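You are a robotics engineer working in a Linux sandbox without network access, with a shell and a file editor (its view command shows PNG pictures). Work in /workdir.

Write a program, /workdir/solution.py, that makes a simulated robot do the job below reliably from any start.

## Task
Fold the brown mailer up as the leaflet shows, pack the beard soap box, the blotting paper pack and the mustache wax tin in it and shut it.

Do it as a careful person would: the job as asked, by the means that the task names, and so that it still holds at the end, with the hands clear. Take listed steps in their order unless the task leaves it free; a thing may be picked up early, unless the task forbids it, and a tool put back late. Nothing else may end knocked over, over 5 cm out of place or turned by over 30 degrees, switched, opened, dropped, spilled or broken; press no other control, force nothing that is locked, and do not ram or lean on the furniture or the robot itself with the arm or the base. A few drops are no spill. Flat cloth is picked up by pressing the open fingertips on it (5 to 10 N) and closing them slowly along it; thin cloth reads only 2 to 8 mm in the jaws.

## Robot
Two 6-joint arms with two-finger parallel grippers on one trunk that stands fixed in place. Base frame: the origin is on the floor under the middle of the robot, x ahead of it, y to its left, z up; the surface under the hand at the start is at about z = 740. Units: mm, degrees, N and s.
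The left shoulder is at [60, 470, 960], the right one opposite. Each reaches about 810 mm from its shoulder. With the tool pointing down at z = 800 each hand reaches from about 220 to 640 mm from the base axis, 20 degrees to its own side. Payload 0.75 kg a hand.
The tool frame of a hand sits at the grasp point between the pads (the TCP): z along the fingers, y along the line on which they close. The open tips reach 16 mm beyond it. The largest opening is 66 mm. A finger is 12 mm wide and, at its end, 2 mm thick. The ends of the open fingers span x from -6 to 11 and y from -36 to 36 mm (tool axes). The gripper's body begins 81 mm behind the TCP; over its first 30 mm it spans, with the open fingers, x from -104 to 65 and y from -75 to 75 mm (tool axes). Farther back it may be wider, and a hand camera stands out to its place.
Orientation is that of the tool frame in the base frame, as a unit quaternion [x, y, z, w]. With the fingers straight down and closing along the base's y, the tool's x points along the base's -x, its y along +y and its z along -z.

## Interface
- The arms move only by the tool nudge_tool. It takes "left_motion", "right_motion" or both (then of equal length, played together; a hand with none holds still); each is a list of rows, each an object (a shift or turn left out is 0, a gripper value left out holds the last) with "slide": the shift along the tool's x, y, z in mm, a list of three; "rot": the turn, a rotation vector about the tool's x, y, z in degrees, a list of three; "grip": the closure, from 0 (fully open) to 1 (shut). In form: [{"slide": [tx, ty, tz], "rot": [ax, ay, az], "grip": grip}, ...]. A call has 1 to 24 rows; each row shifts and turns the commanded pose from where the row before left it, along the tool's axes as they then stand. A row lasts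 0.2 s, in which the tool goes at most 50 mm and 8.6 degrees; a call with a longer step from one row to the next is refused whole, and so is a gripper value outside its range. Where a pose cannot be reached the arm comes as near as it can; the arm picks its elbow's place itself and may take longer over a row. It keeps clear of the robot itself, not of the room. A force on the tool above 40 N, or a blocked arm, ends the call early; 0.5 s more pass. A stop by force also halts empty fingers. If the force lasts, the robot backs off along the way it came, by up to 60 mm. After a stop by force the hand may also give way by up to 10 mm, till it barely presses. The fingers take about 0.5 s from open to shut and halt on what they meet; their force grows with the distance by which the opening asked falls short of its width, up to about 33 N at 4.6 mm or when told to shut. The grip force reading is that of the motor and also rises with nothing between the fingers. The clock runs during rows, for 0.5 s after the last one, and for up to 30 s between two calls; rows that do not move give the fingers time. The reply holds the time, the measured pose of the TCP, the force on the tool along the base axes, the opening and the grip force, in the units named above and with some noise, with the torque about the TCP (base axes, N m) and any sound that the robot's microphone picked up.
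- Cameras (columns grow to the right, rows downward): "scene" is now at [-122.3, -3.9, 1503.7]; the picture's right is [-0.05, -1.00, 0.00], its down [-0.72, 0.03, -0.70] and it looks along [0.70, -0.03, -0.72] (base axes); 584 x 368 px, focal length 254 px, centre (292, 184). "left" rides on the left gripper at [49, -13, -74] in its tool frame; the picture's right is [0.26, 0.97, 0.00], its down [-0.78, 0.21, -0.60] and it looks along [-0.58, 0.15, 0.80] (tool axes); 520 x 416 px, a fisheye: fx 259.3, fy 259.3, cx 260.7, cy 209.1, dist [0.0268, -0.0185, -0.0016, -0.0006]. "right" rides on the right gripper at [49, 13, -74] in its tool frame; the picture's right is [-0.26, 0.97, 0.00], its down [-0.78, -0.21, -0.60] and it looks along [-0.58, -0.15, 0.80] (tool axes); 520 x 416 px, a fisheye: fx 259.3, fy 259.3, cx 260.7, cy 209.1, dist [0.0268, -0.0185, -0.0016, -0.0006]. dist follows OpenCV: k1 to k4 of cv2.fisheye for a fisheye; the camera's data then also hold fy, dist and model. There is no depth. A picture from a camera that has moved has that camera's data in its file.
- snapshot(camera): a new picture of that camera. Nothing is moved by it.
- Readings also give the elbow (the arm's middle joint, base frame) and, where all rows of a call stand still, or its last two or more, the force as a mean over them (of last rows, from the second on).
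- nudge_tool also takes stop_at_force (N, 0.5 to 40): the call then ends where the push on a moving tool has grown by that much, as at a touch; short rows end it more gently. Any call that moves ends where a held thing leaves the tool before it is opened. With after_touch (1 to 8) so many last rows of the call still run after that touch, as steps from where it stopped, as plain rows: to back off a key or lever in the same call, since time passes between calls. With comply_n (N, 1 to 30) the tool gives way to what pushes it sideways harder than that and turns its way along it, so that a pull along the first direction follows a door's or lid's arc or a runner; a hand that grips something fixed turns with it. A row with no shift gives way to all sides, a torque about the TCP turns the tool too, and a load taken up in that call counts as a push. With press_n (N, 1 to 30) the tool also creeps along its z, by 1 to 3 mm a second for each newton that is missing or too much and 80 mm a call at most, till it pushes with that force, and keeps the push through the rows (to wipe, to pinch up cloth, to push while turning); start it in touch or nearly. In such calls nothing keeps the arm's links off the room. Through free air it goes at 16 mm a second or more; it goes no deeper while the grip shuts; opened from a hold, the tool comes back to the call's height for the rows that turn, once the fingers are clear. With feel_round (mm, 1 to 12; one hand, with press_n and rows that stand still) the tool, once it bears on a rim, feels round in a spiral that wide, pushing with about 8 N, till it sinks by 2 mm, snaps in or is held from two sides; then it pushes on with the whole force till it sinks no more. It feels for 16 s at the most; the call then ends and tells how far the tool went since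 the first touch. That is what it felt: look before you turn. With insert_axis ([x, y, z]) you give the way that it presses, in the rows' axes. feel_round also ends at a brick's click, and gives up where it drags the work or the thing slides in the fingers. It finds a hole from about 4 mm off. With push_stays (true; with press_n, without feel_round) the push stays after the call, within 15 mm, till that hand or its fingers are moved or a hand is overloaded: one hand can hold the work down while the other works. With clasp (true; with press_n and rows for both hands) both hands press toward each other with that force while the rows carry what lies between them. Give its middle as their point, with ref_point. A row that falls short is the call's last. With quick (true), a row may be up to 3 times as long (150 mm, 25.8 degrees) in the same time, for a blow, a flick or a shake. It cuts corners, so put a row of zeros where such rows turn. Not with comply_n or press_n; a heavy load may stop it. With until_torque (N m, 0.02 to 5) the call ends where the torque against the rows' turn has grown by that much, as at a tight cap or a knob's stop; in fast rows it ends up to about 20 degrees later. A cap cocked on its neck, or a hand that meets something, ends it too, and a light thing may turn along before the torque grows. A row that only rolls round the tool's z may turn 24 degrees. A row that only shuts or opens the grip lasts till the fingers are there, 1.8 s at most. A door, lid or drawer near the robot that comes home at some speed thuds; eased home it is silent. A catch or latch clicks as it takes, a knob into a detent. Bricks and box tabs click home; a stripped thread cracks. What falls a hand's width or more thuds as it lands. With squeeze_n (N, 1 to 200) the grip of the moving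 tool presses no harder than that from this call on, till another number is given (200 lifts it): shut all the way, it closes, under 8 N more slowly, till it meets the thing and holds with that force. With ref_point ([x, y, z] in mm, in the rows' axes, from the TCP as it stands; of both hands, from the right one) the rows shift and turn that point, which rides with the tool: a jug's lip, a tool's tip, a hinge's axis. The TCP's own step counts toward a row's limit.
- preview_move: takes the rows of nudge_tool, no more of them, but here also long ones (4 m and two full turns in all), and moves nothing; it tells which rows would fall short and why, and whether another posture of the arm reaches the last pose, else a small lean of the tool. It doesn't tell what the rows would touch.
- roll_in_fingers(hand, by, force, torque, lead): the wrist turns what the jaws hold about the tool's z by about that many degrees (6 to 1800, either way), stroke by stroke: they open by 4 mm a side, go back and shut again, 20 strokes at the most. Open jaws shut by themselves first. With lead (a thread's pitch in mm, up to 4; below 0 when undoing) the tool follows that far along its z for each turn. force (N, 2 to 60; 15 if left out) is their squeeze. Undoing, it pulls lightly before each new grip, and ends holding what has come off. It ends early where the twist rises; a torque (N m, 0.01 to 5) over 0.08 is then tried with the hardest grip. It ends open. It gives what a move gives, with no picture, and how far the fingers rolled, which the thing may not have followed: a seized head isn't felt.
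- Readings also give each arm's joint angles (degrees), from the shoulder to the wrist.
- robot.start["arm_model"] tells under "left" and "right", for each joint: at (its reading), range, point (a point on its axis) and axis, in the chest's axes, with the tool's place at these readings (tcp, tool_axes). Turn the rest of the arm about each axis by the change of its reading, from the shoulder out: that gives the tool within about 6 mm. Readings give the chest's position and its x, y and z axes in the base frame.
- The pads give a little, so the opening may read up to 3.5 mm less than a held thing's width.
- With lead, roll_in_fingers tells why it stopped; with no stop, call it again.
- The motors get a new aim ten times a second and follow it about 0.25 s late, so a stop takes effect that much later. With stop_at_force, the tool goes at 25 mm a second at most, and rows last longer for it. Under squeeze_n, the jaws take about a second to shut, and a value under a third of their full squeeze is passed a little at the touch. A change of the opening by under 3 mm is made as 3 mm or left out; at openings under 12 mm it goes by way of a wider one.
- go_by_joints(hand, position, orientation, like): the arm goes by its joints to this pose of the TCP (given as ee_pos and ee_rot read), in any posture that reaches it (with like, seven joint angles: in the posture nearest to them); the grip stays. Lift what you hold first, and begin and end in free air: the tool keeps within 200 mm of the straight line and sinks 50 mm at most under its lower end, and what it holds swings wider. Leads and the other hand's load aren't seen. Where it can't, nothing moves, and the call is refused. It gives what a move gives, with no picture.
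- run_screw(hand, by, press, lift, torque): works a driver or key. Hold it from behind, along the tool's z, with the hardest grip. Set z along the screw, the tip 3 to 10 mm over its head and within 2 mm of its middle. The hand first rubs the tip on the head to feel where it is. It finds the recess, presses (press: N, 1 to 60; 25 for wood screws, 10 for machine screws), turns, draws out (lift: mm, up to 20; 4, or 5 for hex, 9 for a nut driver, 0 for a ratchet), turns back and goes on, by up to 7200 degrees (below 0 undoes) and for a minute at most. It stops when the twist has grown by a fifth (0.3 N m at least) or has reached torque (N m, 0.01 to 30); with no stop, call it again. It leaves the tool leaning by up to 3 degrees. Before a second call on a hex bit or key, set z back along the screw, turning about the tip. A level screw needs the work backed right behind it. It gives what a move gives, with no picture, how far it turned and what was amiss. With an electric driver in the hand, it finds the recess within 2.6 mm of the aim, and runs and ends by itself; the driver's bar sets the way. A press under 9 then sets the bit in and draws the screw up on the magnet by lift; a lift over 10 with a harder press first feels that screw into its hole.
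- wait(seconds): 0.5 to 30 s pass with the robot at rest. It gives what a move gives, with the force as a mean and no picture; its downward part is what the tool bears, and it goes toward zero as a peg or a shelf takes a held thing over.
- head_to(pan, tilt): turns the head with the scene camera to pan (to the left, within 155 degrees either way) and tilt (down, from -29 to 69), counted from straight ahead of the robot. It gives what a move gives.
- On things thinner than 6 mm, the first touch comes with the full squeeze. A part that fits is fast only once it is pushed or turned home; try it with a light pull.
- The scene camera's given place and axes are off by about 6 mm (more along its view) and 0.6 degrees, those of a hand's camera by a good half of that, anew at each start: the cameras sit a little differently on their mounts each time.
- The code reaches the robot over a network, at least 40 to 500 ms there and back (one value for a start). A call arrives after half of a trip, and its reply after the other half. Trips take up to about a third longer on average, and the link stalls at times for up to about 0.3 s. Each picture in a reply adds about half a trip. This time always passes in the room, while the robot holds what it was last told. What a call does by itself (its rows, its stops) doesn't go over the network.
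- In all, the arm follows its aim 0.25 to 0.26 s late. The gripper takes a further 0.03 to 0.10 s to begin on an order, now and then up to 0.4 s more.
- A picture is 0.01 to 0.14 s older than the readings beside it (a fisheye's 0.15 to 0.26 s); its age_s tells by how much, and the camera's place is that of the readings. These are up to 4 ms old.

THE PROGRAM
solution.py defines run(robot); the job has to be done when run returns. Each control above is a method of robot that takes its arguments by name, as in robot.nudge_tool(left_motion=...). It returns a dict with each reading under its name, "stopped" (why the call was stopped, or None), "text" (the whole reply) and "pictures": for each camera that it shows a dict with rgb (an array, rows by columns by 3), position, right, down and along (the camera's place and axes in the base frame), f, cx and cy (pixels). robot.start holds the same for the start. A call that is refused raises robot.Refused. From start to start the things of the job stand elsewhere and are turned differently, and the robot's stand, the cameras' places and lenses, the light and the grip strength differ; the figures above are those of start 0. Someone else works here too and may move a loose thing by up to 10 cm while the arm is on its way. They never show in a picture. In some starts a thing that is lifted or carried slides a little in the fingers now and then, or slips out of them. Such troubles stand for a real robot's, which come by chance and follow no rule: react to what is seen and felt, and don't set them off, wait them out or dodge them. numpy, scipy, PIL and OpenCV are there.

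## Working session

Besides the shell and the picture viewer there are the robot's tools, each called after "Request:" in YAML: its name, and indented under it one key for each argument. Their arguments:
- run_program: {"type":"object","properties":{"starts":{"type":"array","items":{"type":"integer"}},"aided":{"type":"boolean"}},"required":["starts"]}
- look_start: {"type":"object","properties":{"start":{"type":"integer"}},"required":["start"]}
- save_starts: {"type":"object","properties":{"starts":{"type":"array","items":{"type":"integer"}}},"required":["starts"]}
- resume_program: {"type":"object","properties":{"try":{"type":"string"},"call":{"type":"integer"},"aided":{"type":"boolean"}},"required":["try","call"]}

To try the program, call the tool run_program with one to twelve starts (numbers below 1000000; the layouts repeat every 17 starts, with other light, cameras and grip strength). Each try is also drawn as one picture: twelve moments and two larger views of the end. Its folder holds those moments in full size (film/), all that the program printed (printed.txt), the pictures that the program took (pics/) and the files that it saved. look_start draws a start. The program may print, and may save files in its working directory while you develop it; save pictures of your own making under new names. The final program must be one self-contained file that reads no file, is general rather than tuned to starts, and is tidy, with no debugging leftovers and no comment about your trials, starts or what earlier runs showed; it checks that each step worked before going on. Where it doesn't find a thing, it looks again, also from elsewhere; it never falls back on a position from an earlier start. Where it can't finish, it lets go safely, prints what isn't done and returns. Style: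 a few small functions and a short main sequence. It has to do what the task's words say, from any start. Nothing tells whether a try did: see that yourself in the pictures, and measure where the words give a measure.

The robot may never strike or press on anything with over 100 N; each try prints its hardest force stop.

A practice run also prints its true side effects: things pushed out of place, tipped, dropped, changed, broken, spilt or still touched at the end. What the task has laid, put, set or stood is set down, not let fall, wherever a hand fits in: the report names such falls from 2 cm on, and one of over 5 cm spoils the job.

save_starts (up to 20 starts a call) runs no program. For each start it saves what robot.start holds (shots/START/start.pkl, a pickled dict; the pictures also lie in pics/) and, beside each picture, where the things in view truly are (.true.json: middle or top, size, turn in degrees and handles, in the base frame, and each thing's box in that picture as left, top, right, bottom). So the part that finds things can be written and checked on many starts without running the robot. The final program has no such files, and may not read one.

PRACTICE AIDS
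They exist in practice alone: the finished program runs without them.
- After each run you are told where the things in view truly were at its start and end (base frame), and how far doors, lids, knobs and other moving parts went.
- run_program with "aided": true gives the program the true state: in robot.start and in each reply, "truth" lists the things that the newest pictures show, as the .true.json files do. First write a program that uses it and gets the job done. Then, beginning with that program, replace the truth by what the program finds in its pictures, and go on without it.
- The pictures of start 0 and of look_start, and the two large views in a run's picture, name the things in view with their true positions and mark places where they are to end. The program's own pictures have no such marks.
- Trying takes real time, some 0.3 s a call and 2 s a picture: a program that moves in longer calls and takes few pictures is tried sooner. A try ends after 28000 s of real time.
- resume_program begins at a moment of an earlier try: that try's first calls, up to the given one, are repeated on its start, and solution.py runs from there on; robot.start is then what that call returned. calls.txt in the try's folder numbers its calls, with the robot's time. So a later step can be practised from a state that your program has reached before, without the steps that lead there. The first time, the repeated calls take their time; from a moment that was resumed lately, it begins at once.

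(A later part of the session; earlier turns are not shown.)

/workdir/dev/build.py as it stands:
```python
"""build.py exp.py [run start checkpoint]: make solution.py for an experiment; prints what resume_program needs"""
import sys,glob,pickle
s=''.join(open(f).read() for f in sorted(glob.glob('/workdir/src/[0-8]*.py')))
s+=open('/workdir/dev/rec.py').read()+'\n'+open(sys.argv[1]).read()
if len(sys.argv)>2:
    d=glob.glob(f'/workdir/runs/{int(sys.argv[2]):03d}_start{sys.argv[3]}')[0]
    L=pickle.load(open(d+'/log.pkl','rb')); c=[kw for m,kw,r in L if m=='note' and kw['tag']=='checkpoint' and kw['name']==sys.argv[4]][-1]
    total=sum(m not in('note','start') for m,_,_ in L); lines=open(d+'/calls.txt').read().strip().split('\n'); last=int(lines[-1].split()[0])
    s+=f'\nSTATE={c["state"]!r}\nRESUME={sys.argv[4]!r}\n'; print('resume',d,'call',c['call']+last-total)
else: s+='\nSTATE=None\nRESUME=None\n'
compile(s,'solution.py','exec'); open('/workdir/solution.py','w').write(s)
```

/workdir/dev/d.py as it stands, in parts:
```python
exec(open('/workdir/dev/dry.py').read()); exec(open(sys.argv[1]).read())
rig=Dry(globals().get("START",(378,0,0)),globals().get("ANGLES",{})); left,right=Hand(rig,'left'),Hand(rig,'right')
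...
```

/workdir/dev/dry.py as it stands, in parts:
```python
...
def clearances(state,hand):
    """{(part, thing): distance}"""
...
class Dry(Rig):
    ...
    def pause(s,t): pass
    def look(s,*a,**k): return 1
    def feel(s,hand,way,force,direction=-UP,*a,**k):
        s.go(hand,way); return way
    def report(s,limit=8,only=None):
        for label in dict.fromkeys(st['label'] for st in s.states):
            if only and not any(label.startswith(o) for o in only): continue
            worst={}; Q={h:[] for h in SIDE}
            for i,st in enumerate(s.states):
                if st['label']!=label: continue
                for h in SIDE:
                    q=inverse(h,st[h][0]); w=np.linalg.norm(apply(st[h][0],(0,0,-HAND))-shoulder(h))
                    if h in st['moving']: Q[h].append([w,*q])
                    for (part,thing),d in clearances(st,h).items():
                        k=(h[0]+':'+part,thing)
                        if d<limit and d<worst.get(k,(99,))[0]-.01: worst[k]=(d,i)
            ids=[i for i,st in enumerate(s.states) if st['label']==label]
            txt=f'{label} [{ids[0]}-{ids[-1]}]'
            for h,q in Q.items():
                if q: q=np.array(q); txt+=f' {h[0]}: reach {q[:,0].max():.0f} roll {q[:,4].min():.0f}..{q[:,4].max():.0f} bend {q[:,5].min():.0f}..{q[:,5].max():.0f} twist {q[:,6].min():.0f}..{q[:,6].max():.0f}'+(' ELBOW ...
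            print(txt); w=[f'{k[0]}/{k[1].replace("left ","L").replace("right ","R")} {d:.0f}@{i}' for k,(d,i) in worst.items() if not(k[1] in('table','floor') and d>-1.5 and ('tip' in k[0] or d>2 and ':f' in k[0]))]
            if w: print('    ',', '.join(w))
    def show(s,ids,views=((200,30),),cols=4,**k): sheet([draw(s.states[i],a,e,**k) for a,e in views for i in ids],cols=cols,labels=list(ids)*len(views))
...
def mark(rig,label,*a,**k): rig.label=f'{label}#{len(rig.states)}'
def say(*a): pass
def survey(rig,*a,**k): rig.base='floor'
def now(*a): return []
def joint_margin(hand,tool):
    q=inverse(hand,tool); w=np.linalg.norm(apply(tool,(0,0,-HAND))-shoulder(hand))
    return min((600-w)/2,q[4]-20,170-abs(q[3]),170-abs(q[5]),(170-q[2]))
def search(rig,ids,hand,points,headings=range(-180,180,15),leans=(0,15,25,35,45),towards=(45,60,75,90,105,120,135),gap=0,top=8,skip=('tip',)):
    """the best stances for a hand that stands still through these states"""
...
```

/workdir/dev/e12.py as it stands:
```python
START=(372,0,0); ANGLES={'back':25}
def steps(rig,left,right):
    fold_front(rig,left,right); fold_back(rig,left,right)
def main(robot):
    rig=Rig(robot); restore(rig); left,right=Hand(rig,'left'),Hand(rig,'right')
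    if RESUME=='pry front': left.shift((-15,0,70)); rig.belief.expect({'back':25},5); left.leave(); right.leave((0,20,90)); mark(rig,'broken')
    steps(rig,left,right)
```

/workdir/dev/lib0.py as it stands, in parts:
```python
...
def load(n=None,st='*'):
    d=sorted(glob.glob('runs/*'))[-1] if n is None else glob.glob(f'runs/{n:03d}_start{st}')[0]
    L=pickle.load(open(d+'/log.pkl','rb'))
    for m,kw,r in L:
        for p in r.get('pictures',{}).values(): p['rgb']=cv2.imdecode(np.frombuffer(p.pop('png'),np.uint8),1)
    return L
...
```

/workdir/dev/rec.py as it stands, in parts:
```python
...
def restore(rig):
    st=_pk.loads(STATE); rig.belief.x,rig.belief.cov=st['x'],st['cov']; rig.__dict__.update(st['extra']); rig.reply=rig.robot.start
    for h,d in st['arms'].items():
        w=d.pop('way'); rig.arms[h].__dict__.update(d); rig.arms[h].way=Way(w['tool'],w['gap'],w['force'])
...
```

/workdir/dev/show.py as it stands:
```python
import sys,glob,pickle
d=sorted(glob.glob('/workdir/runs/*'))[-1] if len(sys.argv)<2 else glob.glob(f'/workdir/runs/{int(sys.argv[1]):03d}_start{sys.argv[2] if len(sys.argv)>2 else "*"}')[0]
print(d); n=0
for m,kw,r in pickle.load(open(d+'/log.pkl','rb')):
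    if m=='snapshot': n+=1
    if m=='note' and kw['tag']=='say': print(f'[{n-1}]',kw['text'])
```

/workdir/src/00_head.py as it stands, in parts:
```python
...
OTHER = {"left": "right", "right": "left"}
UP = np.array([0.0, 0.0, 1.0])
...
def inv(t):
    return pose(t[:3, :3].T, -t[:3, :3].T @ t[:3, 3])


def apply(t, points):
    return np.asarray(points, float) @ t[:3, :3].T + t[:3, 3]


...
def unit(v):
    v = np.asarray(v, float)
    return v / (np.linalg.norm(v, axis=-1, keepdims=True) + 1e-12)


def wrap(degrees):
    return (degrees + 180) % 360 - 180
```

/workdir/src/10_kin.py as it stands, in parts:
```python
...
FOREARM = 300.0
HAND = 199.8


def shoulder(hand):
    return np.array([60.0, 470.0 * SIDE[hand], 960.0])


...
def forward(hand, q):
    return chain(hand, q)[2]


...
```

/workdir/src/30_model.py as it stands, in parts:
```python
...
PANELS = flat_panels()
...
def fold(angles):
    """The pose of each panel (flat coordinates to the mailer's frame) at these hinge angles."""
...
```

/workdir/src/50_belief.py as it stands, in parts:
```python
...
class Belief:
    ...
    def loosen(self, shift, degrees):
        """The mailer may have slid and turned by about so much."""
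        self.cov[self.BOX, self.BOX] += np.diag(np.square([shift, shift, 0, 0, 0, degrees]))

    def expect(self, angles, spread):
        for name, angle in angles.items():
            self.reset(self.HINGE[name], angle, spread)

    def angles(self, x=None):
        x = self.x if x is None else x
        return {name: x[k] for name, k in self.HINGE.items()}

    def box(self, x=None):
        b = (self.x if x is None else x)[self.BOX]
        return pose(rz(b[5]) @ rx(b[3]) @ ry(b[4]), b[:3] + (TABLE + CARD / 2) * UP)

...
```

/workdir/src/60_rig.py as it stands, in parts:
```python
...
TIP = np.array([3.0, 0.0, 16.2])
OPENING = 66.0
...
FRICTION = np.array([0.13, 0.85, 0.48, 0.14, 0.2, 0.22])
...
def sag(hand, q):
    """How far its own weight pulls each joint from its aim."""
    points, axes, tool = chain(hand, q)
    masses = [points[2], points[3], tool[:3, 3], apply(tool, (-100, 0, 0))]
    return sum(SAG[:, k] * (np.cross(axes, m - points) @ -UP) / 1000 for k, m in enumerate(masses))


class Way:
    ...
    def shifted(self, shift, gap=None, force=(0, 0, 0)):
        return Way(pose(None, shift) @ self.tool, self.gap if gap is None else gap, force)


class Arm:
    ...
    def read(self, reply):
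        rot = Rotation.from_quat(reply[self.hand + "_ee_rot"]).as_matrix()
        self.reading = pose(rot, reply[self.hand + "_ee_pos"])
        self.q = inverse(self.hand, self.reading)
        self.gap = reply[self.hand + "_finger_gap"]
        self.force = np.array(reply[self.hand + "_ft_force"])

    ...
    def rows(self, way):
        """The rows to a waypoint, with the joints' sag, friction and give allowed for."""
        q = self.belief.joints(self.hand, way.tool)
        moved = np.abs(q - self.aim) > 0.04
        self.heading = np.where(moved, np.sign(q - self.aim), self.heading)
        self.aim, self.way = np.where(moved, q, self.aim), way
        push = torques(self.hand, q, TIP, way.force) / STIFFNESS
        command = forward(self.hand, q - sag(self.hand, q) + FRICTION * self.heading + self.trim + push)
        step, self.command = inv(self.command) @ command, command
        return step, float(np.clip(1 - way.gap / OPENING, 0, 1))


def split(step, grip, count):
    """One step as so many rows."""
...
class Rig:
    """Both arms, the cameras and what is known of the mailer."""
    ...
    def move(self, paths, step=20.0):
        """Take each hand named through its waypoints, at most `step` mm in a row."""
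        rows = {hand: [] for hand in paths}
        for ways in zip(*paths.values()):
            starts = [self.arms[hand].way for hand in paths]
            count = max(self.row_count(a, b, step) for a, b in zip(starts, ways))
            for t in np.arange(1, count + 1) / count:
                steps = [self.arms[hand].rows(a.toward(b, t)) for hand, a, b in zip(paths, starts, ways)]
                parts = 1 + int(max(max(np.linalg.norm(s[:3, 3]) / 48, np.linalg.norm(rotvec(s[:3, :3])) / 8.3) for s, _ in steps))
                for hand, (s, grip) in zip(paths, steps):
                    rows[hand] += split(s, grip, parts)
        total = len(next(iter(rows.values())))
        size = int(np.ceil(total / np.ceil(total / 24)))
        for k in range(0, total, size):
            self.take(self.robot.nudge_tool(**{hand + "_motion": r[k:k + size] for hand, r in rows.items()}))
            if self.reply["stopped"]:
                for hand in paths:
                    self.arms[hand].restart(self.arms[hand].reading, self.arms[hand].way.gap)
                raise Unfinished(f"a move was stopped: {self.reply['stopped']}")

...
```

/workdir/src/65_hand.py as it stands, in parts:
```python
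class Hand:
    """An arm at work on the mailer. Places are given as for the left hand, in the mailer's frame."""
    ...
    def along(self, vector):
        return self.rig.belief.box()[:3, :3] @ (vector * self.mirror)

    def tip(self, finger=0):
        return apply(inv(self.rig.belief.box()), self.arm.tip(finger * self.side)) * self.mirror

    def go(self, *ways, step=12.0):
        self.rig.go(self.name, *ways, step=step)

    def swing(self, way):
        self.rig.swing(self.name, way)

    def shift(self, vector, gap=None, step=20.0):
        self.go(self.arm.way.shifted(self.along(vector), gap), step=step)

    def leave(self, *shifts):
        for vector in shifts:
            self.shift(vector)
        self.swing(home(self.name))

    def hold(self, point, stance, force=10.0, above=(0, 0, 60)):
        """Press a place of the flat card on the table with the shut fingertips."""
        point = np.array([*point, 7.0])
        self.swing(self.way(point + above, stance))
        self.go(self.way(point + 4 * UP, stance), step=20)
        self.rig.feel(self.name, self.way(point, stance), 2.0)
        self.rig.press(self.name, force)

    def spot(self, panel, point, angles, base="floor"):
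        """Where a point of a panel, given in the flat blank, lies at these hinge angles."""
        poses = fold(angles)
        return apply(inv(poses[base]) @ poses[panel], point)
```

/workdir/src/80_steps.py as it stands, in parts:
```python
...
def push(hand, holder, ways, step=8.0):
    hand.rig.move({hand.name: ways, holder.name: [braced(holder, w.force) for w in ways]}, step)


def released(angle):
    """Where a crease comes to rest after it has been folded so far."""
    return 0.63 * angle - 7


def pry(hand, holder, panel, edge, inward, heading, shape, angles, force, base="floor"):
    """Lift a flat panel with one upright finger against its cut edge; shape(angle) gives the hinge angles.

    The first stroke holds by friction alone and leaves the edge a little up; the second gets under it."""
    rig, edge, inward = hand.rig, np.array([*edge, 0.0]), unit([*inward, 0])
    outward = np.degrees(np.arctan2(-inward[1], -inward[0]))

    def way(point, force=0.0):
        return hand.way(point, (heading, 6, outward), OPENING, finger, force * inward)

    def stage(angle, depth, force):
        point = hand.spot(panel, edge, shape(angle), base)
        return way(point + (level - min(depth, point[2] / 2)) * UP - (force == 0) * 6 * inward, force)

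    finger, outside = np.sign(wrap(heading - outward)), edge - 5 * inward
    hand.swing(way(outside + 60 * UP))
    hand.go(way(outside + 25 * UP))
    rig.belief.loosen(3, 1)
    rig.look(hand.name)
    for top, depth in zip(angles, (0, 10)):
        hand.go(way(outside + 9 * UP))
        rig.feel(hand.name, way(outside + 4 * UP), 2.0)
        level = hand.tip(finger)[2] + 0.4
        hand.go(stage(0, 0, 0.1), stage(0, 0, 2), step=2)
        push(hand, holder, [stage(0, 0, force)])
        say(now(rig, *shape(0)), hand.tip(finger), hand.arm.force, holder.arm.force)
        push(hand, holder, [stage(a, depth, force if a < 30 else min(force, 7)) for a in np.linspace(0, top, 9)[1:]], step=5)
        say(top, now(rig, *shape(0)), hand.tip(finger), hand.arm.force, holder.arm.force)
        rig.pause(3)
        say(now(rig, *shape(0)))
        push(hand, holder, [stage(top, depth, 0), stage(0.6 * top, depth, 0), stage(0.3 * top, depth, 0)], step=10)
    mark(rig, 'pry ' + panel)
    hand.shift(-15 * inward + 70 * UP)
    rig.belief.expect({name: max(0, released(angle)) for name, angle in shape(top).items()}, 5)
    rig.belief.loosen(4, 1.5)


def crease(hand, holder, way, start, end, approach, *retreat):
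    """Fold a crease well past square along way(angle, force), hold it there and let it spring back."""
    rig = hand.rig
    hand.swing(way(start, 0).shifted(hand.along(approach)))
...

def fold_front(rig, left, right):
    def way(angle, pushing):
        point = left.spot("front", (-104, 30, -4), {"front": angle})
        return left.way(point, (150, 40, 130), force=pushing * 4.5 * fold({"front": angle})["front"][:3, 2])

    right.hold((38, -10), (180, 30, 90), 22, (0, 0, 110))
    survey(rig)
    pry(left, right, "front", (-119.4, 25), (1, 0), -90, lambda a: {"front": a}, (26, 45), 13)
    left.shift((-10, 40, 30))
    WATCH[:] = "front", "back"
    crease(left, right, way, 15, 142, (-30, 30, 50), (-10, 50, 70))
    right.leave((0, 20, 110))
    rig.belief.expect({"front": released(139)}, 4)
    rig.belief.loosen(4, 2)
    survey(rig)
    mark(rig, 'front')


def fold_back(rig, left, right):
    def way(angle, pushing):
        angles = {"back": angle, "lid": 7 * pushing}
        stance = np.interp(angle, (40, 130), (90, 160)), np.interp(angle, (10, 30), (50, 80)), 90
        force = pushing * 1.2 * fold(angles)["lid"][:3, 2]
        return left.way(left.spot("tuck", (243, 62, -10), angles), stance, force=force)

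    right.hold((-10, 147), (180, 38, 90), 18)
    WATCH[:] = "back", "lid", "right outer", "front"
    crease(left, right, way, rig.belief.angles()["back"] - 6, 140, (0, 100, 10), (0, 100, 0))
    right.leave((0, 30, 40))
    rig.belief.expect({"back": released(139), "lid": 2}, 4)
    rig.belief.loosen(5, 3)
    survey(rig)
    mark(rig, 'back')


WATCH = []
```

```bash
cd /workdir; python3 - <<'E'
s=open('src/80_steps.py').read()
a=s.index('def fold_front'); b=s.index('def fold_back')
s=s[:a]+'''def fold_front(rig, left, right):
    def way(angle, pushing):
        frame = fold({"front": angle})["front"]
        edge = left.spot("front", (-119.4, PV, -1.4), {"front": angle})
        normal, down = (frame[:3, 2], frame[:3, 0]) if angle > 90 else (np.array([1, 0, 0]), -UP)
        stance = -90, np.interp(angle, (45, 100), (6, PL)), np.interp(angle, (45, 75), (180, 100))
        return left.way(edge + 10 * down, stance, OPENING, 1, pushing * 5.5 * normal)

    right.hold(HP, HS, 22, (0, 0, 110))
    survey(rig)
    pry(left, right, "front", (-119.4, PV), (1, 0), -90, lambda a: {"front": a}, (26, 45), 13)
    WATCH[:] = "front", "back"
    crease(left, right, way, 45, 140)
    left.leave((-15, 10, 60))
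    right.leave((0, 20, 110))
    rig.belief.expect({"front": released(139)}, 4)
    rig.belief.loosen(4, 2)
    survey(rig)
    mark(rig, 'front')


PV, PL, HP, HS = 45, 22, (12, 5), (180, 35, 60)


'''+s[b:]
a=s.index('def pry'); b=s.index('def fold_front')
s=s[:a]+'''def pry(hand, holder, panel, edge, inward, heading, shape, angles, force, base="floor"):
    """Lift a flat panel with one upright finger against its cut edge; shape(angle) gives the hinge angles.

    The first stroke holds by friction alone and leaves the edge a little up; the second gets under it."""
    rig, edge, inward = hand.rig, np.array([*edge, 0.0]), unit([*inward, 0])
    outward = np.degrees(np.arctan2(-inward[1], -inward[0]))

    def way(point, force=0.0):
        return hand.way(point, (heading, 6, outward), OPENING, finger, force * inward)

    def stage(angle, depth, force):
        point = hand.spot(panel, edge, shape(angle), base)
        return way(point + (level - min(depth, point[2] / 2)) * UP - (force == 0) * 6 * inward, force)

    def stroke(top, depth):
        hand.go(stage(0, 0, 0.1), stage(0, 0, 2), step=2)
        push(hand, holder, [stage(0, 0, force)])
        say(now(rig, *shape(0)), hand.tip(finger), hand.arm.force, holder.arm.force)
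        push(hand, holder, [stage(a, depth, force if a < 30 else min(force, 7)) for a in np.linspace(0, top, 9)[1:]], step=5)
        say(top, now(rig, *shape(0)), hand.tip(finger), hand.arm.force, holder.arm.force)
        rig.pause(3)
        say(now(rig, *shape(0)))

    def find_table():
        hand.go(way(outside + 9 * UP))
        rig.feel(hand.name, way(outside + 4 * UP), 2.0)
        return hand.tip(finger)[2] + 0.4

    finger, outside = np.sign(wrap(heading - outward)), edge - 5 * inward
    hand.swing(way(outside + 60 * UP))
    hand.go(way(outside + 25 * UP))
    rig.belief.loosen(3, 1)
    rig.look(hand.name)
    level = find_table()
    stroke(angles[0], 0)
    push(hand, holder, [stage(t * angles[0], 0, 0) for t in (1, 0.6, 0.3)], step=10)
    level = find_table()
    stroke(angles[1], 10)
    mark(rig, 'pry ' + panel)


def crease(hand, holder, way, start, end):
    """Fold a crease well past square along way(angle, pushing), hold it there and let it spring back."""
    rig = hand.rig
    for a in np.linspace(start, end, 10)[1:]:
        push(hand, holder, [way(a, 1)], step=10)
        say(round(a), now(rig, *WATCH), hand.tip() - apply(inv(rig.belief.box()) @ hand.arm.way.tool, TIP) * hand.mirror, hand.arm.force, holder.arm.force)
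    rig.pause(8)
    mark(rig, 'over')
    push(hand, holder, [way(a, 0) for a in np.linspace(end, released(end) - 10, 6)[1:]], step=12)


def break_back(rig, left, right):
    right.hold((88, 0), (180, 35, 90), 16)
    pry(left, right, "front", (-119.4, 25), (1, 0), -90, lambda a: {"back": a, "front": min(7, 0.4 * a)}, (23, 52), 8, "back")
    push(left, right, [left.arm.way.shifted(left.along(v)) for v in ((-20, 0, -10), (-65, 0, -50))], step=10)
    left.leave((-15, 0, 70))
    right.leave((0, 20, 90))
    rig.belief.expect({"back": 25}, 5)
    mark(rig, 'broken')


'''+s[b:]
s=s.replace('''    crease(left, right, way, rig.belief.angles()["back"] - 6, 140, (0, 100, 10), (0, 100, 0))
''','''    start = rig.belief.angles()["back"] - 6
    left.swing(way(start, 0).shifted(left.along((0, 100, 10))))
    left.go(way(start, 0))
    crease(left, right, way, start, 140)
    left.leave((0, 100, 0))
''')
open('src/80_steps.py','w').write(s)
E
cat > /tmp/s.py <<'E'
exec(open('/workdir/dev/dry.py').read())
rig=Dry((372,0,0),{'back':25}); left,right=Hand(rig,'left'),Hand(rig,'right')
fold_front(rig,left,right); rig.report(5)
ids=[i for i,s in enumerate(rig.states) if s['end'] and len(s['moving'])==2][::3]
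search(rig,ids,'right',[(10,5),(0,5),(15,5)],headings=range(-180,180,30),leans=(30,40),towards=(30,45,60,75,90),top=12)
E
python3 /tmp/s.py
```

```text
 [0-176] l: reach 478 roll -7..-0 bend 48..80 twist 28..160 r: reach 534 roll 1..42 bend 56..80 twist 19..28
     r:d405/lid 3@70, r:d405/Rwing 3@70, l:tip+/front 0@168, l:f+/front 4@171
pry front#177 [177-194] l: reach 471 roll -7..21 bend 34..50 twist 122..156 r: reach 530 roll 42..42 bend 56..56 twist 19..19
     l:tip+/front 0@186, l:f+/front 1@182, r:d405/lid 3@177, r:d405/Rwing 3@177, l:f-/other+25 4@183, r:rail/other+25 -10@194, l:eye/other+25 -10@194
over#195 [195-334] l: reach 462 roll 0..20 bend 34..81 twist 26..145 r: reach 530 roll 0..42 bend 56..81 twist 19..26
     l:tip+/front 0@195, l:eye/other+25 -6@195, r:d405/lid 3@195, r:d405/Rwing 3@195, r:rail/other+25 -7@195, l:f+/front 1@202, l:f-/other+25 4@202
14 35 (10, 5) (-90, 30, 60) 
14 34 (15, 5) (-90, 30, 60) 
14 23 (15, 5) (-90, 30, 75) 
12.8 35 (0, 5) (-90, 40, 60) rail/back@142
12.5 26 (15, 5) (-60, 30, 60) rail/other+25@174
12.2 23 (15, 5) (-90, 40, 75) rail/front@190
11.4 34 (15, 5) (-120, 30, 60) eye/other+25@196
10.8 23 (10, 5) (-90, 30, 75) f-/front@196
10.6 22 (10, 5) (-90, 40, 75) rail/front@184
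10.2 35 (0, 5) (150, 40, 60) f+/front@196
10.0 35 (10, 5) (-120, 30, 60) eye/other+25@202
9.9 35 (10, 5) (-150, 30, 60) rail/other+25@196
```

```bash
cd /workdir; sed -i 's/PV, PL, HP, HS = 45, 22, (12, 5), (180, 35, 60)/PV, PL, HP, HS = 42, 20, (8, 3), (-90, 30, 60)/' src/80_steps.py; dev/dd dev/e12.py; python3 dev/build.py dev/e12.py 30 15 "pry front"
```

```text
 [0-178] l: reach 481 roll -7..-0 bend 48..80 twist 29..160 r: reach 533 roll 1..36 bend 55..80 twist 27..123
     l:tip+/front 0@170, l:f+/front 4@173, r:rail/other+25 0@178, l:eye/other+25 0@178
pry front#179 [179-196] l: reach 474 roll -7..17 bend 37..51 twist 126..156 r: reach 527 roll 36..36 bend 55..55 twist 114..114
     l:tip+/front 0@188, l:f+/front 0@184, l:eye/other+25 -7@196, r:rail/other+25 3@179, l:f-/other+25 -1@187, r:eye/other+25 -12@196
over#197 [197-338] l: reach 470 roll 0..17 bend 36..81 twist 26..145 r: reach 527 roll 0..36 bend 55..81 twist 26..120
     l:tip+/front 0@197, l:f-/other+25 -1@203, l:eye/other+25 -1@197, r:eye/other+25 -6@197, l:f+/front 1@204
front#339 [339-515] l: reach 593 roll 1..127 bend 63..80 twist -118..23 r: reach 412 roll 1..79 bend 32..80 twist -39..25
     l:f-/lid 3@475
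over#516 [516-650] l: reach 481 roll -0..126 bend 63..81 twist -108..26 r: reach 414 roll 0..79 bend 32..81 twist -39..26
resume /workdir/runs/030_start15 call 167
```

Request:
resume_program:
  try: "030_start15"
  call: 167
  aided: true

```text
start 15: the program ran to its end; ended at 440 s after 98 calls; force stops 0; side effects: none; picture: runs/031_start15/film.png
truly, at the start (base frame, mm): brown mailer middle [318.0, -7.0, 741.0], turned -86.0 degrees; beard soap box middle [407.0, 363.0, 750.0], turned -117.0 degrees; brown mailer inside top [322.0, -7.0, 743.0], turned -86.0 degrees; blotting paper pack middle [553.0, 312.0, 749.0], turned 105.0 degrees; mustache wax tin middle [384.0, -289.0, 749.0], turned -163.0 degrees; brown mailer left inner wall middle [305.0, 186.0, 741.0], turned to 0.0 degrees (shut 90.0, open 0.0); brown mailer left wall top middle [307.0, 152.0, 741.0], turned to 0.0 degrees (shut 90.0, open 0.0); brown mailer right front ear middle [239.0, -128.0, 741.0], turned to -0.0 degrees (shut 90.0, open 0.0); brown mailer right outer wall middle [326.0, -132.0, 741.0], turned to -0.0 degrees (shut 90.0, open 0.0); brown mailer left back ear middle [397.0, 113.0, 741.0], turned to 0.0 degrees (shut 90.0, open 0.0); brown mailer front wall middle [230.0, -13.0, 741.0], turned to 0.0 degrees (shut 90.0, open 0.0); brown mailer left outer wall middle [309.0, 117.0, 741.0], turned to -0.0 degrees (shut 90.0, open 0.0); brown mailer right wall top middle [328.0, -167.0, 741.0], turned to 0.0 degrees (shut 90.0, open 0.0); brown mailer right inner wall middle [331.0, -201.0, 741.0], turned to 0.0 degrees (shut 90.0, open 0.0); brown mailer right back ear middle [412.0, -116.0, 741.0], turned to 0.0 degrees (shut 90.0, open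 0.0); brown mailer left lid wing middle [485.0, 109.0, 741.0], turned to 0.0 degrees (shut 90.0, open 0.0)
truly, at the end (base frame, mm): brown mailer middle [368.0, -22.0, 742.0], turned -91.0 degrees; beard soap box middle [407.0, 363.0, 750.0], turned -117.0 degrees; brown mailer inside top [372.0, -22.0, 743.0], turned -91.0 degrees; blotting paper pack middle [553.0, 312.0, 749.0], turned 105.0 degrees; mustache wax tin middle [384.0, -289.0, 749.0], turned -163.0 degrees; brown mailer right inner wall middle [364.0, -216.0, 742.0], turned to -0.1 degrees (shut 90.0, open 0.0); brown mailer right wall top middle [364.0, -182.0, 742.0], turned to 0.8 degrees (shut 90.0, open 0.0); brown mailer right front ear middle [304.0, -136.0, 771.0], turned to -0.7 degrees (shut 90.0, open 0.0); brown mailer right outer wall middle [365.0, -147.0, 742.0], turned to -0.0 degrees (shut 90.0, open 0.0); brown mailer left inner wall middle [372.0, 172.0, 742.0], turned to -0.0 degrees (shut 90.0, open 0.0); brown mailer right back ear middle [449.0, -139.0, 754.0], turned to 0.0 degrees (shut 90.0, open 0.0); brown mailer right lid wing middle [529.0, -131.0, 791.0], turned to 0.1 degrees (shut 90.0, open 0.0); brown mailer left wall top middle [371.0, 138.0, 742.0], turned to 0.1 degrees (shut 90.0, open 0.0); brown mailer left front ear middle [309.0, 94.0, 771.0], turned to -0.7 degrees (shut 90.0, open 0.0); brown mailer left outer wall middle [370.0, 103.0, 742.0], turned to 0.0 degrees (shut 90.0, open 0.0); brown mailer left back ear middle [454.0, 91.0, 754.0], turned to 0.1 degrees (shut 90.0, open 0.0)
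truly, parts that move: brown mailer left inner wall turns from 90 (shut) to 0 (open) degrees: 0 at the start, 0 to 0 on the way, -0 at the end; brown mailer left wall top turns from 90 (shut) to 0 (open) degrees: 0 at the start, 0 to 0.4 on the way, 0.1 at the end; brown mailer right front ear turns from 90 (shut) to 0 (open) degrees: -0 at the start, -10.1 to 0.3 on the way, -0.7 at the end; brown mailer right outer wall turns from 90 (shut) to 0 (open) degrees: -0 at the start, -0.1 to 1.4 on the way, -0 at the end; brown mailer left back ear turns from 90 (shut) to 0 (open) degrees: 0 at the start, 0 to 0.1 on the way, 0.1 at the end; brown mailer front wall turns from 90 (shut) to 0 (open) degrees: 0 at the start, -0.1 to 139.8 on the way, 82.4 at the end; brown mailer left outer wall turns from 90 (shut) to 0 (open) degrees: -0 at the start, -0 to 1.4 on the way, 0 at the end; brown mailer right wall top turns from 90 (shut) to 0 (open) degrees: 0 at the start, 0 to 0.8 on the way, 0.8 at the end
```

```bash
cd /workdir; cat > dev/ss <<'E'
#!/bin/bash
python3 /workdir/dev/show.py "$@" | sed 's/np.float64//g'
E
chmod +x dev/ss; dev/ss
```

```text
/workdir/runs/031_start15
[0] T broken  | box 372 -14 766 1 25 bel [373.   -0.8   0.2] F [ 2 -1  0] [2 1 0]
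[1] JUMPED
[1] shares 0.88
[2] [0.6] [-116.5   43.1   -0.6] [-15.5   3.9   5.8] [ 6.4 -0.2 16.2]
[2] 26 [25.4] [-108.9   44.3   25.7] [-13.    2.7  -0.9] [ 7.7 -0.2 17.4]
[2] [27.4]
[2] [10.4] [-109.1   46.2   -0.3] [-14.3   3.3   2.8] [ 9.5 -0.2 16.8]
[2] 45 [43.7] [-93.7  45.8  31.8] [-5.4  0.9 -2.7] [ 3.7 -0.9 19.9]
[2] [47.1]
[3] T pry front front 47 back 26 | box 372 -14 741 -1 0 bel [366.8 -10.5   0.6] F [-6  0 -2] [ 3 -2 20]
[3] 56 [53.0, 25.5] [ 6.6  3.5 -2.4] [-1.5 -6.1 -3.8] [ 1.8 -1.3 18.8]
[3] 66 [63.8, 25.5] [ 6.3  2.9 -2. ] [-0.9 -4.8 -3.3] [ 2.4 -1.3 19.4]
[3] 77 [74.0, 25.5] [ 4.7  3.1 -2. ] [-3.7 -0.6 -1.2] [ 2.4 -1.2 19. ]
[3] 87 [85.4, 25.5] [ 5.3  2.6 -1.2] [-1.5 -4.  -2.8] [ 2.1  0.5 17.5]
[3] 98 [94.9, 25.5] [ 3.7  2.7 -1. ] [-0.6 -4.1 -3.1] [ 4.8  0.2 19.1]
[3] 108 [107.6, 25.5] [ 5.6  2.6 -0.4] [-5.3  1.3  2.3] [ 4.6  1.2 19. ]
[3] 119 [119.2, 25.5] [ 5.9  2.7 -0.1] [-5.6  1.   3. ] [ 0.7 -2.8 18.1]
[3] 129 [130.6, 25.5] [ 5.8  2.4 -0.7] [-3.3  0.8  3.5] [ 1.3 -2.  19.1]
[3] 140 [137.6, 25.5] [3.3 1.8 1.6] [-5.1  3.   8.1] [ 0.4 -1.  19.3]
[4] T over front 140 back 26 LfrontE -10 RfrontE -10 | box 372 -14 741 -2 0 bel [366.8 -10.5   0.6] F [-4  3  7] [ 1 -1 21]
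[5] JUMPED
[5] shares 0.87
[6] T front  | box 368 -20 742 -1 0 bel [368.1 -18.2  -1. ] F [ 2 -1  0] [2 1 0]
[6] 32 [None, -0.6, -0.1, 82.5] [-2.4 39.3  2.6] [ 5.5 -1.8 -2.1] [-2.  -0.4 16.9]
[6] 46 [25.3, -0.6, -0.1, 82.5] [-2.4 38.4  2.5] [ 4.5 -1.5 -2.4] [-2.1 -2.  16.1]
[6] 59 [25.3, -0.6, -0.1, 82.5] [-1.9 37.3  1.9] [ 3.8 -1.7 -2.1] [-1.8 -1.8 16.1]
[6] 73 [25.3, -0.6, -0.1, 82.5] [-3.8 38.   0.7] [ 3.3 -0.6 -1.8] [-2.4 -0.8 17. ]
[6] 86 [25.3, None, -0.1, 82.5] [-3.6 37.7  0.8] [ 2.4 -1.  -1.8] [-2.3 -1.5 16.6]
[6] 100 [25.3, None, -0.1, 82.5] [-4.3 37.8 -0.3] [ 3.1 -0.4 -2.4] [-1.7 -1.7 17. ]
[6] 113 [25.3, None, -0.1, 82.5] [-4.3 37.7 -0.6] [ 2.4 -1.8 -2.6] [-1.9 -1.9 16.1]
[6] 127 [25.3, None, -0.1, 82.5] [-2.8 38.6 -5.2] [-0.8 -0.5  0.7] [-1.7 -2.4 16.2]
[6] 140 [25.3, None, -0.1, 82.5] [-2.7 39.5 -5.6] [ 0.4 -0.3  0.8] [-2.  -1.3 16.2]
[7] T over front 82 back 25 | box 370 -18 741 -1 0 bel [368.1 -18.2  -1. ] F [0 1 2] [-2 -2 16]
[8] shares 0.61
[9] T back  | box 368 -22 742 -1 0 bel [368.1 -20.4  -1.1] F [ 2 -1  0] [ 0  1 -2]
```

```bash
cd /workdir; cat dev/moves.py; python3 - <<'E'
exec(open('/workdir/dev/lib.py').read())
np.set_printoptions(precision=1,suppress=True,linewidth=170)
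L=load(31,15); n=0
for m,kw,r in L:
    if m not in('note','start'): n+=1; last=r
    if m=='note' and kw['tag']=='moved' and kw['h']=='left' and 55<n<84:
        print(n,apply(inv(kw['box'])@kw['want'],TIP),apply(inv(kw['box'])@kw['tool'],TIP),kw['qc'],kw['q'],[l[:150] for l in last['text'].split('\n') if 'short' in l or 'reach' in l])
E
```

```text
"""moves.py run start hand from_label to_label [finger]"""
exec(open('/workdir/dev/lib.py').read())
L=load(int(sys.argv[1]),sys.argv[2]); h=sys.argv[3]; on=sys.argv[4]=='-'; f=int(sys.argv[6]) if len(sys.argv)>6 else 0; gap=0
for m,kw,r in L:
    if h+'_finger_gap' in r: gap=r[h+'_finger_gap']
    if m!='note': continue
    if kw['tag']=='state':
        if kw['label']==sys.argv[5]: break
        on=on or kw['label']==sys.argv[4]
        if on: print('--',kw['label'])
    if on and kw['tag']=='moved' and kw['h']==h:
        B=inv(kw['box']); P=TIP+(0,f*gap/2,0); print(kw['call'],'want',apply(B@kw['want'],P).round(1),'is',apply(B@kw['tool'],P).round(1),'cmdF',kw['force'].round(0),'F',kw['ft'],'gap',gap)
56 [ 0.8 42.3 49. ] [ 6.6 45.  48.8] [ 48.5  35.7  89.5  16.7  36.1 132.1] [ 49.9  35.8  90.5  17.1  35.8 132.5] []
57 [ 9.  42.3 43.7] [14.8 44.7 43. ] [ 48.   37.2  88.1  17.1  36.4 131.1] [ 49.   37.4  88.8  17.8  36.3 131.4] []
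58 [16.1 42.3 37. ] [19.3 44.1 38.6] [ 47.6  38.7  87.   17.5  36.5 130.1] [ 48.6  38.5  87.5  18.   36.9 130.3] []
61 [-45.2  42.3  51.6] [-46.8  41.4  51.2] [ 57.6  33.5  90.9   5.4  41.7 148.1] [ 57.5  33.9  91.5   6.   41.7 147.4] []
62 [-60.2  52.3 111.6] [-60.5  53.4 111.2] [ 58.6  23.2  93.7   4.8  48.4 149.8] [ 58.4  25.   93.9   4.9  48.  149.6] []
63 [-13.1 340.7 258.6] [-13.4 340.2 259.2] [ 24.9  -7.6 105.5   1.9  79.8  26.9] [ 25.1  -6.  105.5   2.1  79.7  27.1] []
79 [236.2 162.   61. ] [235.6 160.1  61.2] [  13.4   64.8   49.4   72.7   66.8 -107.1] [  13.7   65.2   50.5   72.2   66.9 -107.1] []
80 [236.2  62.   51. ] [234.1 102.7  57. ] [ 23.   78.9  21.9  68.6  63.9 -89.7] [  19.2   70.3   40.9   72.3   63.8 -100.8] ['left hand out of reach, approached as far as the arm can: row 6 (row 6: joint 2 at its end (1 is at the shoulder); short by 10.0 mm and 0.0 degrees)']
81 [211.5  62.  104.3] [209.2 101.3 107. ] [  22.1   65.1   49.2   93.2   65.8 -113.3] [  18.3   62.8   58.3   92.6   68.3 -117.7] []
82 [183.   62.  137.5] [180.7 100.4 140. ] [  23.5   54.8   63.8   95.5   64.6 -113.1] [  19.4   53.4   70.8   94.3   67.5 -116.5] []
83 [147.5  62.  163.2] [145.6  99.3 165.1] [  25.1   46.    76.8   98.    63.6 -107.1] [  20.7   45.    82.2   96.    66.6 -109.4] []
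```

```bash
cd /workdir; python3 - <<'E'
exec(open('/workdir/dev/lib.py').read())
np.set_printoptions(precision=1,suppress=True,linewidth=170)
s=pickle.load(open('shots/0/start.pkl','rb'))
for j in s['arm_model']['left']['joints'] if 'joints' in s['arm_model']['left'] else s['arm_model']['left']: print(j)
L=load(31,15); n=0
for m,kw,r in L:
    if m not in('note','start'):
        n+=1
        if n==80: print(r['text'][:900])
E
```

```text
at
range
point
axis
slides
tcp
tool_axes
time: 396.0
left_ee_pos: [612.5, 96.8, 813.2]
left_ee_rot: [0.58, 0.609, -0.386, 0.379]
left_ft_force: [-4.6, 2.1, 2.4]
left_torque: [-0.09, -0.01, -0.05]
left_finger_gap: 0.0
left_grip_force: 18.0
left_joint angles: [19.2, 70.4, 0.0, 40.8, 72.1, 63.9, -100.6]
left_elbow: [346.1, 371.0, 1005.1]
left hand out of reach, approached as far as the arm can: row 6 (row 6: joint 2 at its end (1 is at the shoulder); short by 10.0 mm and 0.0 degrees)
right_ee_pos: [357.0, -172.8, 755.4]
right_ee_rot: [-0.009, 0.946, 0.324, 0.006]
right_ft_force: [-1.7, -2.9, 18.5]
right_torque: [0.13, 0.09, 0.04]
right_finger_gap: 0.0
right_grip_force: 18.8
right_joint angles: [30.5, 32.2, 0.0, 121.3, 82.4, 32.0, -45.5]
right_elbow: [241.1, -363.0, 1181.9]
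left joints allow a turn about the tool's z of: [70.0, -270.0]
chest position: [-0.3, -0.2, 960.1]
chest axes: [[1.0, 0.0, 0.0003], [0.0, 1.0, 0.0], [-0.0003, 0
```

```bash
cd /workdir; python3 - <<'E'
exec(open('/workdir/dev/lib.py').read())
np.set_printoptions(precision=1,suppress=True,linewidth=170)
s=pickle.load(open('shots/0/start.pkl','rb'))
print(s['arm_model']['left']['range'],s['arm_model']['right']['range'])
L=load(31,15); n=0
for m,kw,r in L:
    if m not in('note','start'):
        n+=1
        if n in(79,80): print(len(kw['left_motion']),kw['left_motion'][-1])
# where did the command end up?
C=None;n=0
for m,kw,r in L:
    if m not in('note','start'): n+=1
    if m=='note' and kw['tag']=='moved' and kw['h']=='left' and n in(79,80,81,85): print(n,forward('left',kw['qc'])[:3,3],forward('left',kw['q'])[:3,3],np.linalg.norm(apply(forward('left',kw['qc']),(0,0,-HAND))-shoulder('left')),np.linalg.norm(apply(forward('left',kw['q']),(0,0,-HAND))-shoulder('left')))
E
```

```text
[[-175.0, 175.0], [-104.0, 70.0], [0.0, 0.0], [2.0, 178.0], [-175.0, 175.0], [-105.0, 126.0], [-175.0, 175.0]] [[-175.0, 175.0], [-104.0, 70.0], [0.0, 0.0], [2.0, 178.0], [-175.0, 175.0], [-105.0, 126.0], [-175.0, 175.0]]
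21 {'slide': [10.823279970941371, 11.253166885256746, 5.233586482115015], 'rot': [-1.510804052128977, -2.6487833877601443, 4.182193167375676], 'grip': 1.0}
9 {'slide': [-4.073655330684119, -2.5120835188558885, 10.450234719958644], 'rot': [0.5465832672163694, -0.10929434334111429, 0.01857501072641556], 'grip': 1.0}
79 [622.1 155.5 829. ] [615.  154.1 817.3] 572.5187593711348 570.6961751816452
80 [615.2  52.2 821.8] [612.5  96.8 813.2] 603.2397732899923 585.6023156589226
81 [593.4  57.2 885.1] [589.   99.6 858.2] 572.8955875916338 555.5227350657091
85 [442.4  58.6 951.8] [442.3  99.8 935.9] 434.5098248454904 415.43695872274037
```

```bash
cd /workdir; python3 - <<'E'
s=open('src/10_kin.py').read()
s=s.replace("HAND = 199.8\n","HAND = 199.8\nRANGE = np.array([[-173, -102, 15, -173, -103, -173], [173, 69, 176, 173, 124, 173]])\n")
open('src/10_kin.py','w').write(s)
s=open('src/60_rig.py').read()
s=s.replace("command = forward(self.hand, q - sag(self.hand, q) + FRICTION * self.heading + self.trim + push)",
"command = forward(self.hand, np.clip(q - sag(self.hand, q) + FRICTION * self.heading + self.trim + push, *RANGE))")
s=s.replace('''            if self.reply["stopped"]:
''','''            if self.reply["stopped"] or "out of reach" in self.reply["text"]:
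''')
open('src/60_rig.py','w').write(s)
s=open('dev/dry.py').read()
s=s.replace("reach {q[:,0].max():.0f} roll","reach {q[:,0].max():.0f} j2 {q[:,2].max():.0f} roll").replace("return min((600-w)/2,","return min((590-w)/2,2*(66-q[1]),")
open('dev/dry.py','w').write(s)
s=open('src/80_steps.py').read()
s=s.replace('''np.interp(angle, (10, 30), (50, 80)), 90
''','''80, np.interp(angle, (30, 70), (110, 90))
''').replace('''stance = np.interp(angle, (40, 130), (90, 160))''','''stance = np.interp(angle, (30, 130), (110, 160))''').replace("(243, 62, -10)","(245, 60, -10)")
s=s.replace('''WATCH = []''','''def fold_ear(hand, holder, wall):
    """Push an ear round its hinge, low down, where the push hardly bends its wall."""
    ear, end = f"left {wall} ear", np.sign(PANELS[wall][1][0])

    def way(angle, pushing):
        angles = {wall: tilt, ear: angle}
        point = hand.spot(ear, (76 * end, 130, -4 - 4 * abs(np.cos(np.radians(angle)))), angles)
        stance = EAR_STANCE[wall](angle)
        return hand.way(point, stance, force=pushing * 2.2 * fold(angles)[ear][:3, 2])

    tilt = hand.rig.belief.angles()[wall]
    WATCH[:] = f"{hand.name} {wall} ear", wall
    hand.swing(way(-15, 0).shifted(hand.along((0, 50, 50))))
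    hand.go(way(-15, 0))
    crease(hand, holder, way, -15, 152)
    hand.shift((0, 70, 70))
    hand.rig.belief.expect({f"{hand.name} {wall} ear": 85}, 8)


EAR_STANCE = {"front": lambda a: (0, 45, np.interp(a, (90, 150), (90, 80))), "back": lambda a: (0, 45, np.interp(a, (90, 150), (90, 112)))}


def fold_ears(rig, hand, holder):
    holder.hold((-12, 25), (0, 25, 90), 14, (0, 20, 110))
    survey(rig)
    for wall in ("back", "front"):
        fold_ear(hand, holder, wall)
    hand.leave()
    holder.leave((0, 20, 110))
    survey(rig)
    mark(rig, 'ears ' + hand.name)


WATCH = []''')
open('src/80_steps.py','w').write(s)
E
cat > dev/e13.py <<'E'
START=(368,-20,0); ANGLES={'back':25,'front':82}
def steps(rig,left,right):
    fold_back(rig,left,right); fold_ears(rig,left,right); fold_ears(rig,right,left)
def main(robot):
    rig=Rig(robot); restore(rig); left,right=Hand(rig,'left'),Hand(rig,'right')
    steps(rig,left,right)
E
dev/dd dev/e13.py
```

```text
 [0-186] l: reach 542 j2 66 roll 2..131 bend 49..80 twist -140..23 r: reach 412 j2 31 roll 1..80 bend 33..80 twist -42..25
     l:f-/Lwing 0@127, l:f-/lid 0@130, l:eye/Lwing 2@135
over#187 [187-322] l: reach 488 j2 43 roll 0..129 bend 61..81 twist -94..26 r: reach 414 j2 31 roll 0..80 bend 33..81 twist -42..26
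back#323 [323-470] l: reach 439 j2 42 roll 1..114 bend 17..80 twist 28..152 r: reach 444 j2 39 roll 0..34 bend 30..80 twist -159..22
     l:tip+/Lback ear 0@450, l:tip-/Lback ear 0@450, l:f+/Lback ear 0@450, l:f-/Lback ear 0@451, l:rail/Lwing 0@452, l:eye/Lwing 0@469
over#471 [471-538] l: reach 412 j2 38 roll 70..110 bend 19..42 twist 119..155 r: reach 444 j2 39 roll 34..34 bend 30..30 twist -159..-159
     l:tip+/Lback ear 1@480, l:tip-/Lback ear 2@480, l:eye/Lwing 0@471, l:f+/Lback ear 4@480, l:d405/platform 1@517, l:tip+/Lfront ear 0@518, l:f+/Lfront ear 0@518, l:tip-/Lfront ear 0@518, l:f-/Lfront ear 0@519
over#539 [539-681] l: reach 414 j2 38 roll 0..93 bend 33..81 twist 26..154 r: reach 444 j2 39 roll 0..34 bend 30..81 twist -159..26
     l:tip+/Lfront ear 1@548, l:f+/Lfront ear 3@539, l:tip-/Lfront ear 2@539
ears left#682 [682-826] l: reach 475 j2 43 roll 0..29 bend 33..80 twist -150..22 r: reach 422 j2 40 roll 1..118 bend 21..80 twist 28..148
     r:tip+/Rback ear 0@806, r:tip-/Rback ear 0@806, r:f+/Rback ear 0@807, r:f-/Rback ear 0@806, r:rail/Rwing 0@808, r:eye/Rwing 0@825
over#827 [827-894] l: reach 475 j2 43 roll 29..29 bend 33..33 twist -150..-150 r: reach 386 j2 35 roll 69..114 bend 22..45 twist 113..149
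     r:tip+/Rback ear 2@836, r:tip-/Rback ear 1@836, r:eye/Rwing 0@827, r:f-/Rback ear 4@836, r:d405/platform 1@873, r:tip+/Rfront ear 0@874, r:tip-/Rfront ear 0@874, r:f-/Rfront ear 0@874, r:f+/Rfront ear 0@875
over#895 [895-1032] l: reach 475 j2 43 roll 0..29 bend 33..81 twist -150..26 r: reach 414 j2 35 roll 0..93 bend 35..81 twist 26..147
     r:tip+/Rfront ear 2@895, r:tip-/Rfront ear 1@904, r:f-/Rfront ear 3@895
```

```bash
cd /workdir; cat >> dev/dry.py <<'E'
def _score(a):
    H,states,stance,panel,gap,finger,other=_S[0],_S[1],a,*_S[2:]
    out=[]
    for angles,point in states:
        w=_way(H,np.array(point,float),stance,gap,finger); jm=joint_margin(H.name,w.tool)/1.5
        if jm<0: out.append((jm,'joints')); continue
        st=dict(angles={**H.rig.belief.angles(),**angles},box=H.rig.belief.box()); st[H.name]=(w.tool,gap); st[OTHER[H.name]]=other
        worst=(min(14,jm),'joints' if jm<14 else '')
        for (part,thing),d in clearances(st,H.name).items():
            if part[:-1]=='tip' and thing in panel: continue
            if part[:-1]=='f' and thing in panel: d=5*d+3
            if thing=='other+25': d+=10
            if d<worst[0]: worst=(d,f'{part}/{thing}')
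        out.append(worst)
    return out
_S=[]
def stances(H,states,panel,gap=0,finger=0,headings=range(-180,180,20),leans=(25,40,55),towards=(60,75,90,105,120),top=6):
    """states: (angles, tip point). Prints the best constant stances and the best that change evenly."""
    import multiprocessing as mp, itertools
    O=H.rig.arms[OTHER[H.name]].way; _S[:]=H,states,panel,gap,finger,(O.tool,O.gap)
    G=list(itertools.product(headings,leans,towards))
    with mp.Pool(os.cpu_count()) as p: R=p.map(_score,G,8)
    D=np.array([[d for d,_ in r] for r in R]); G=np.array(G,float)
    for k in np.argsort(-D.min(1)-.01*D.mean(1))[:top]: print('const',G[k],D[k].round(0),R[k][D[k].argmin()][1])
    n=len(states); tree=cKDTree(G); res=[]
    for i in np.nonzero(D[:,0]>4)[0]:
        js=np.nonzero((D[:,-1]>4)&(np.abs(G-G[i])<=(80,30,45)).all(1))[0]
        if len(js):
            d=np.array([D[tree.query(G[i]+(G[js]-G[i])*t/(n-1))[1],t] for t in range(n)]).T; sc=d.min(1)+.05*d.mean(1)-.004*np.abs(G[js]-G[i]).sum(1); b=sc.argmax(); res.append((sc[b],G[i],G[js[b]],d[b].round(0)))
    for r in sorted(res,key=lambda r:-r[0])[:top]: print('even',*r[1:])
E
nproc; cat > /tmp/s.py <<'E'
exec(open('/workdir/dev/dry.py').read())
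rig=Dry((368,-10,0),{'back':25,'front':82}); left,right=Hand(rig,'left'),Hand(rig,'right')
right.hold((-10,147),(180,38,90),18)
S=[({'back':a,'lid':l},apply(fold({'back':a,'lid':l})['tuck'],(245,60,-8))) for a,l in((19,0),(50,7),(80,7),(110,7),(138,7))]
stances(left,S,('tuck',),leans=(65,75,85),towards=(90,100,110,120))
rig=Dry((368,-10,0),{'back':82,'front':82}); left,right=Hand(rig,'left'),Hand(rig,'right')
right.hold((-12,25),(0,25,90),18)
for wall,end in(('back',1),('front',-1)):
    ear=f'left {wall} ear'; print(wall)
    S=[({ear:a},apply(fold({wall:82,ear:a})[ear],(76*end,132,-6))) for a in(-5,35,75,115,150)]
    stances(left,S,(ear,),leans=(30,45,55))
E
time python3 /tmp/s.py
```

```text
2
const [100.  65. 100.] [1. 3. 3. 3. 3.] joints
const [  0.  65. 100.] [1. 3. 3. 3. 3.] f-/lid
const [-40.  65. 100.] [1. 3. 3. 3. 2.] f+/lid
const [140.  65. 100.] [ 1.  3.  3.  3. 10.] joints
const [160.  65. 100.] [1. 3. 3. 3. 3.] joints
const [-180.   65.  110.] [0. 3. 3. 3. 3.] f+/lid
back
const [-20.  55.  90.] [ 3. 11. 14. 13.  4.] f+/left back ear
const [ 0. 55. 90.] [ 3.  3. 14. 14.  8.] f+/left back ear
const [-180.   55.   90.] [ 3.  4. 14. 14.  4.] f+/left back ear
const [  0.  55. 105.] [ 3.  3. 13. 11.  9.] f+/left back ear
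const [-160.   55.  105.] [ 3.  3. 13. 11.  9.] f+/left back ear
const [ 20.  55. 105.] [ 3.  3. 13. 11.  9.] f+/left back ear
even [100.  55.  60.] [ 20.  55. 105.] [ 5. 14. 13.  0.  9.]
front
const [-160.   55.   90.] [ 3. 11. 14. 14.  8.] f+/left front ear
const [-160.   55.   75.] [ 3.  3. 14. 14. 12.] f+/left front ear
const [-60.  45.  75.] [ 3.  3. 14. 14. 11.] f+/left front ear
const [20. 55. 90.] [ 3.  8. 14. 14.  4.] f+/left front ear
const [ 0. 55. 75.] [ 3.  3. 14.  9. 13.] f+/left front ear
const [-80.  45.  75.] [ 3.  3. 14. 14.  8.] f+/left front ear
real	0m19.953s
user	0m37.510s
sys	0m0.332s
```

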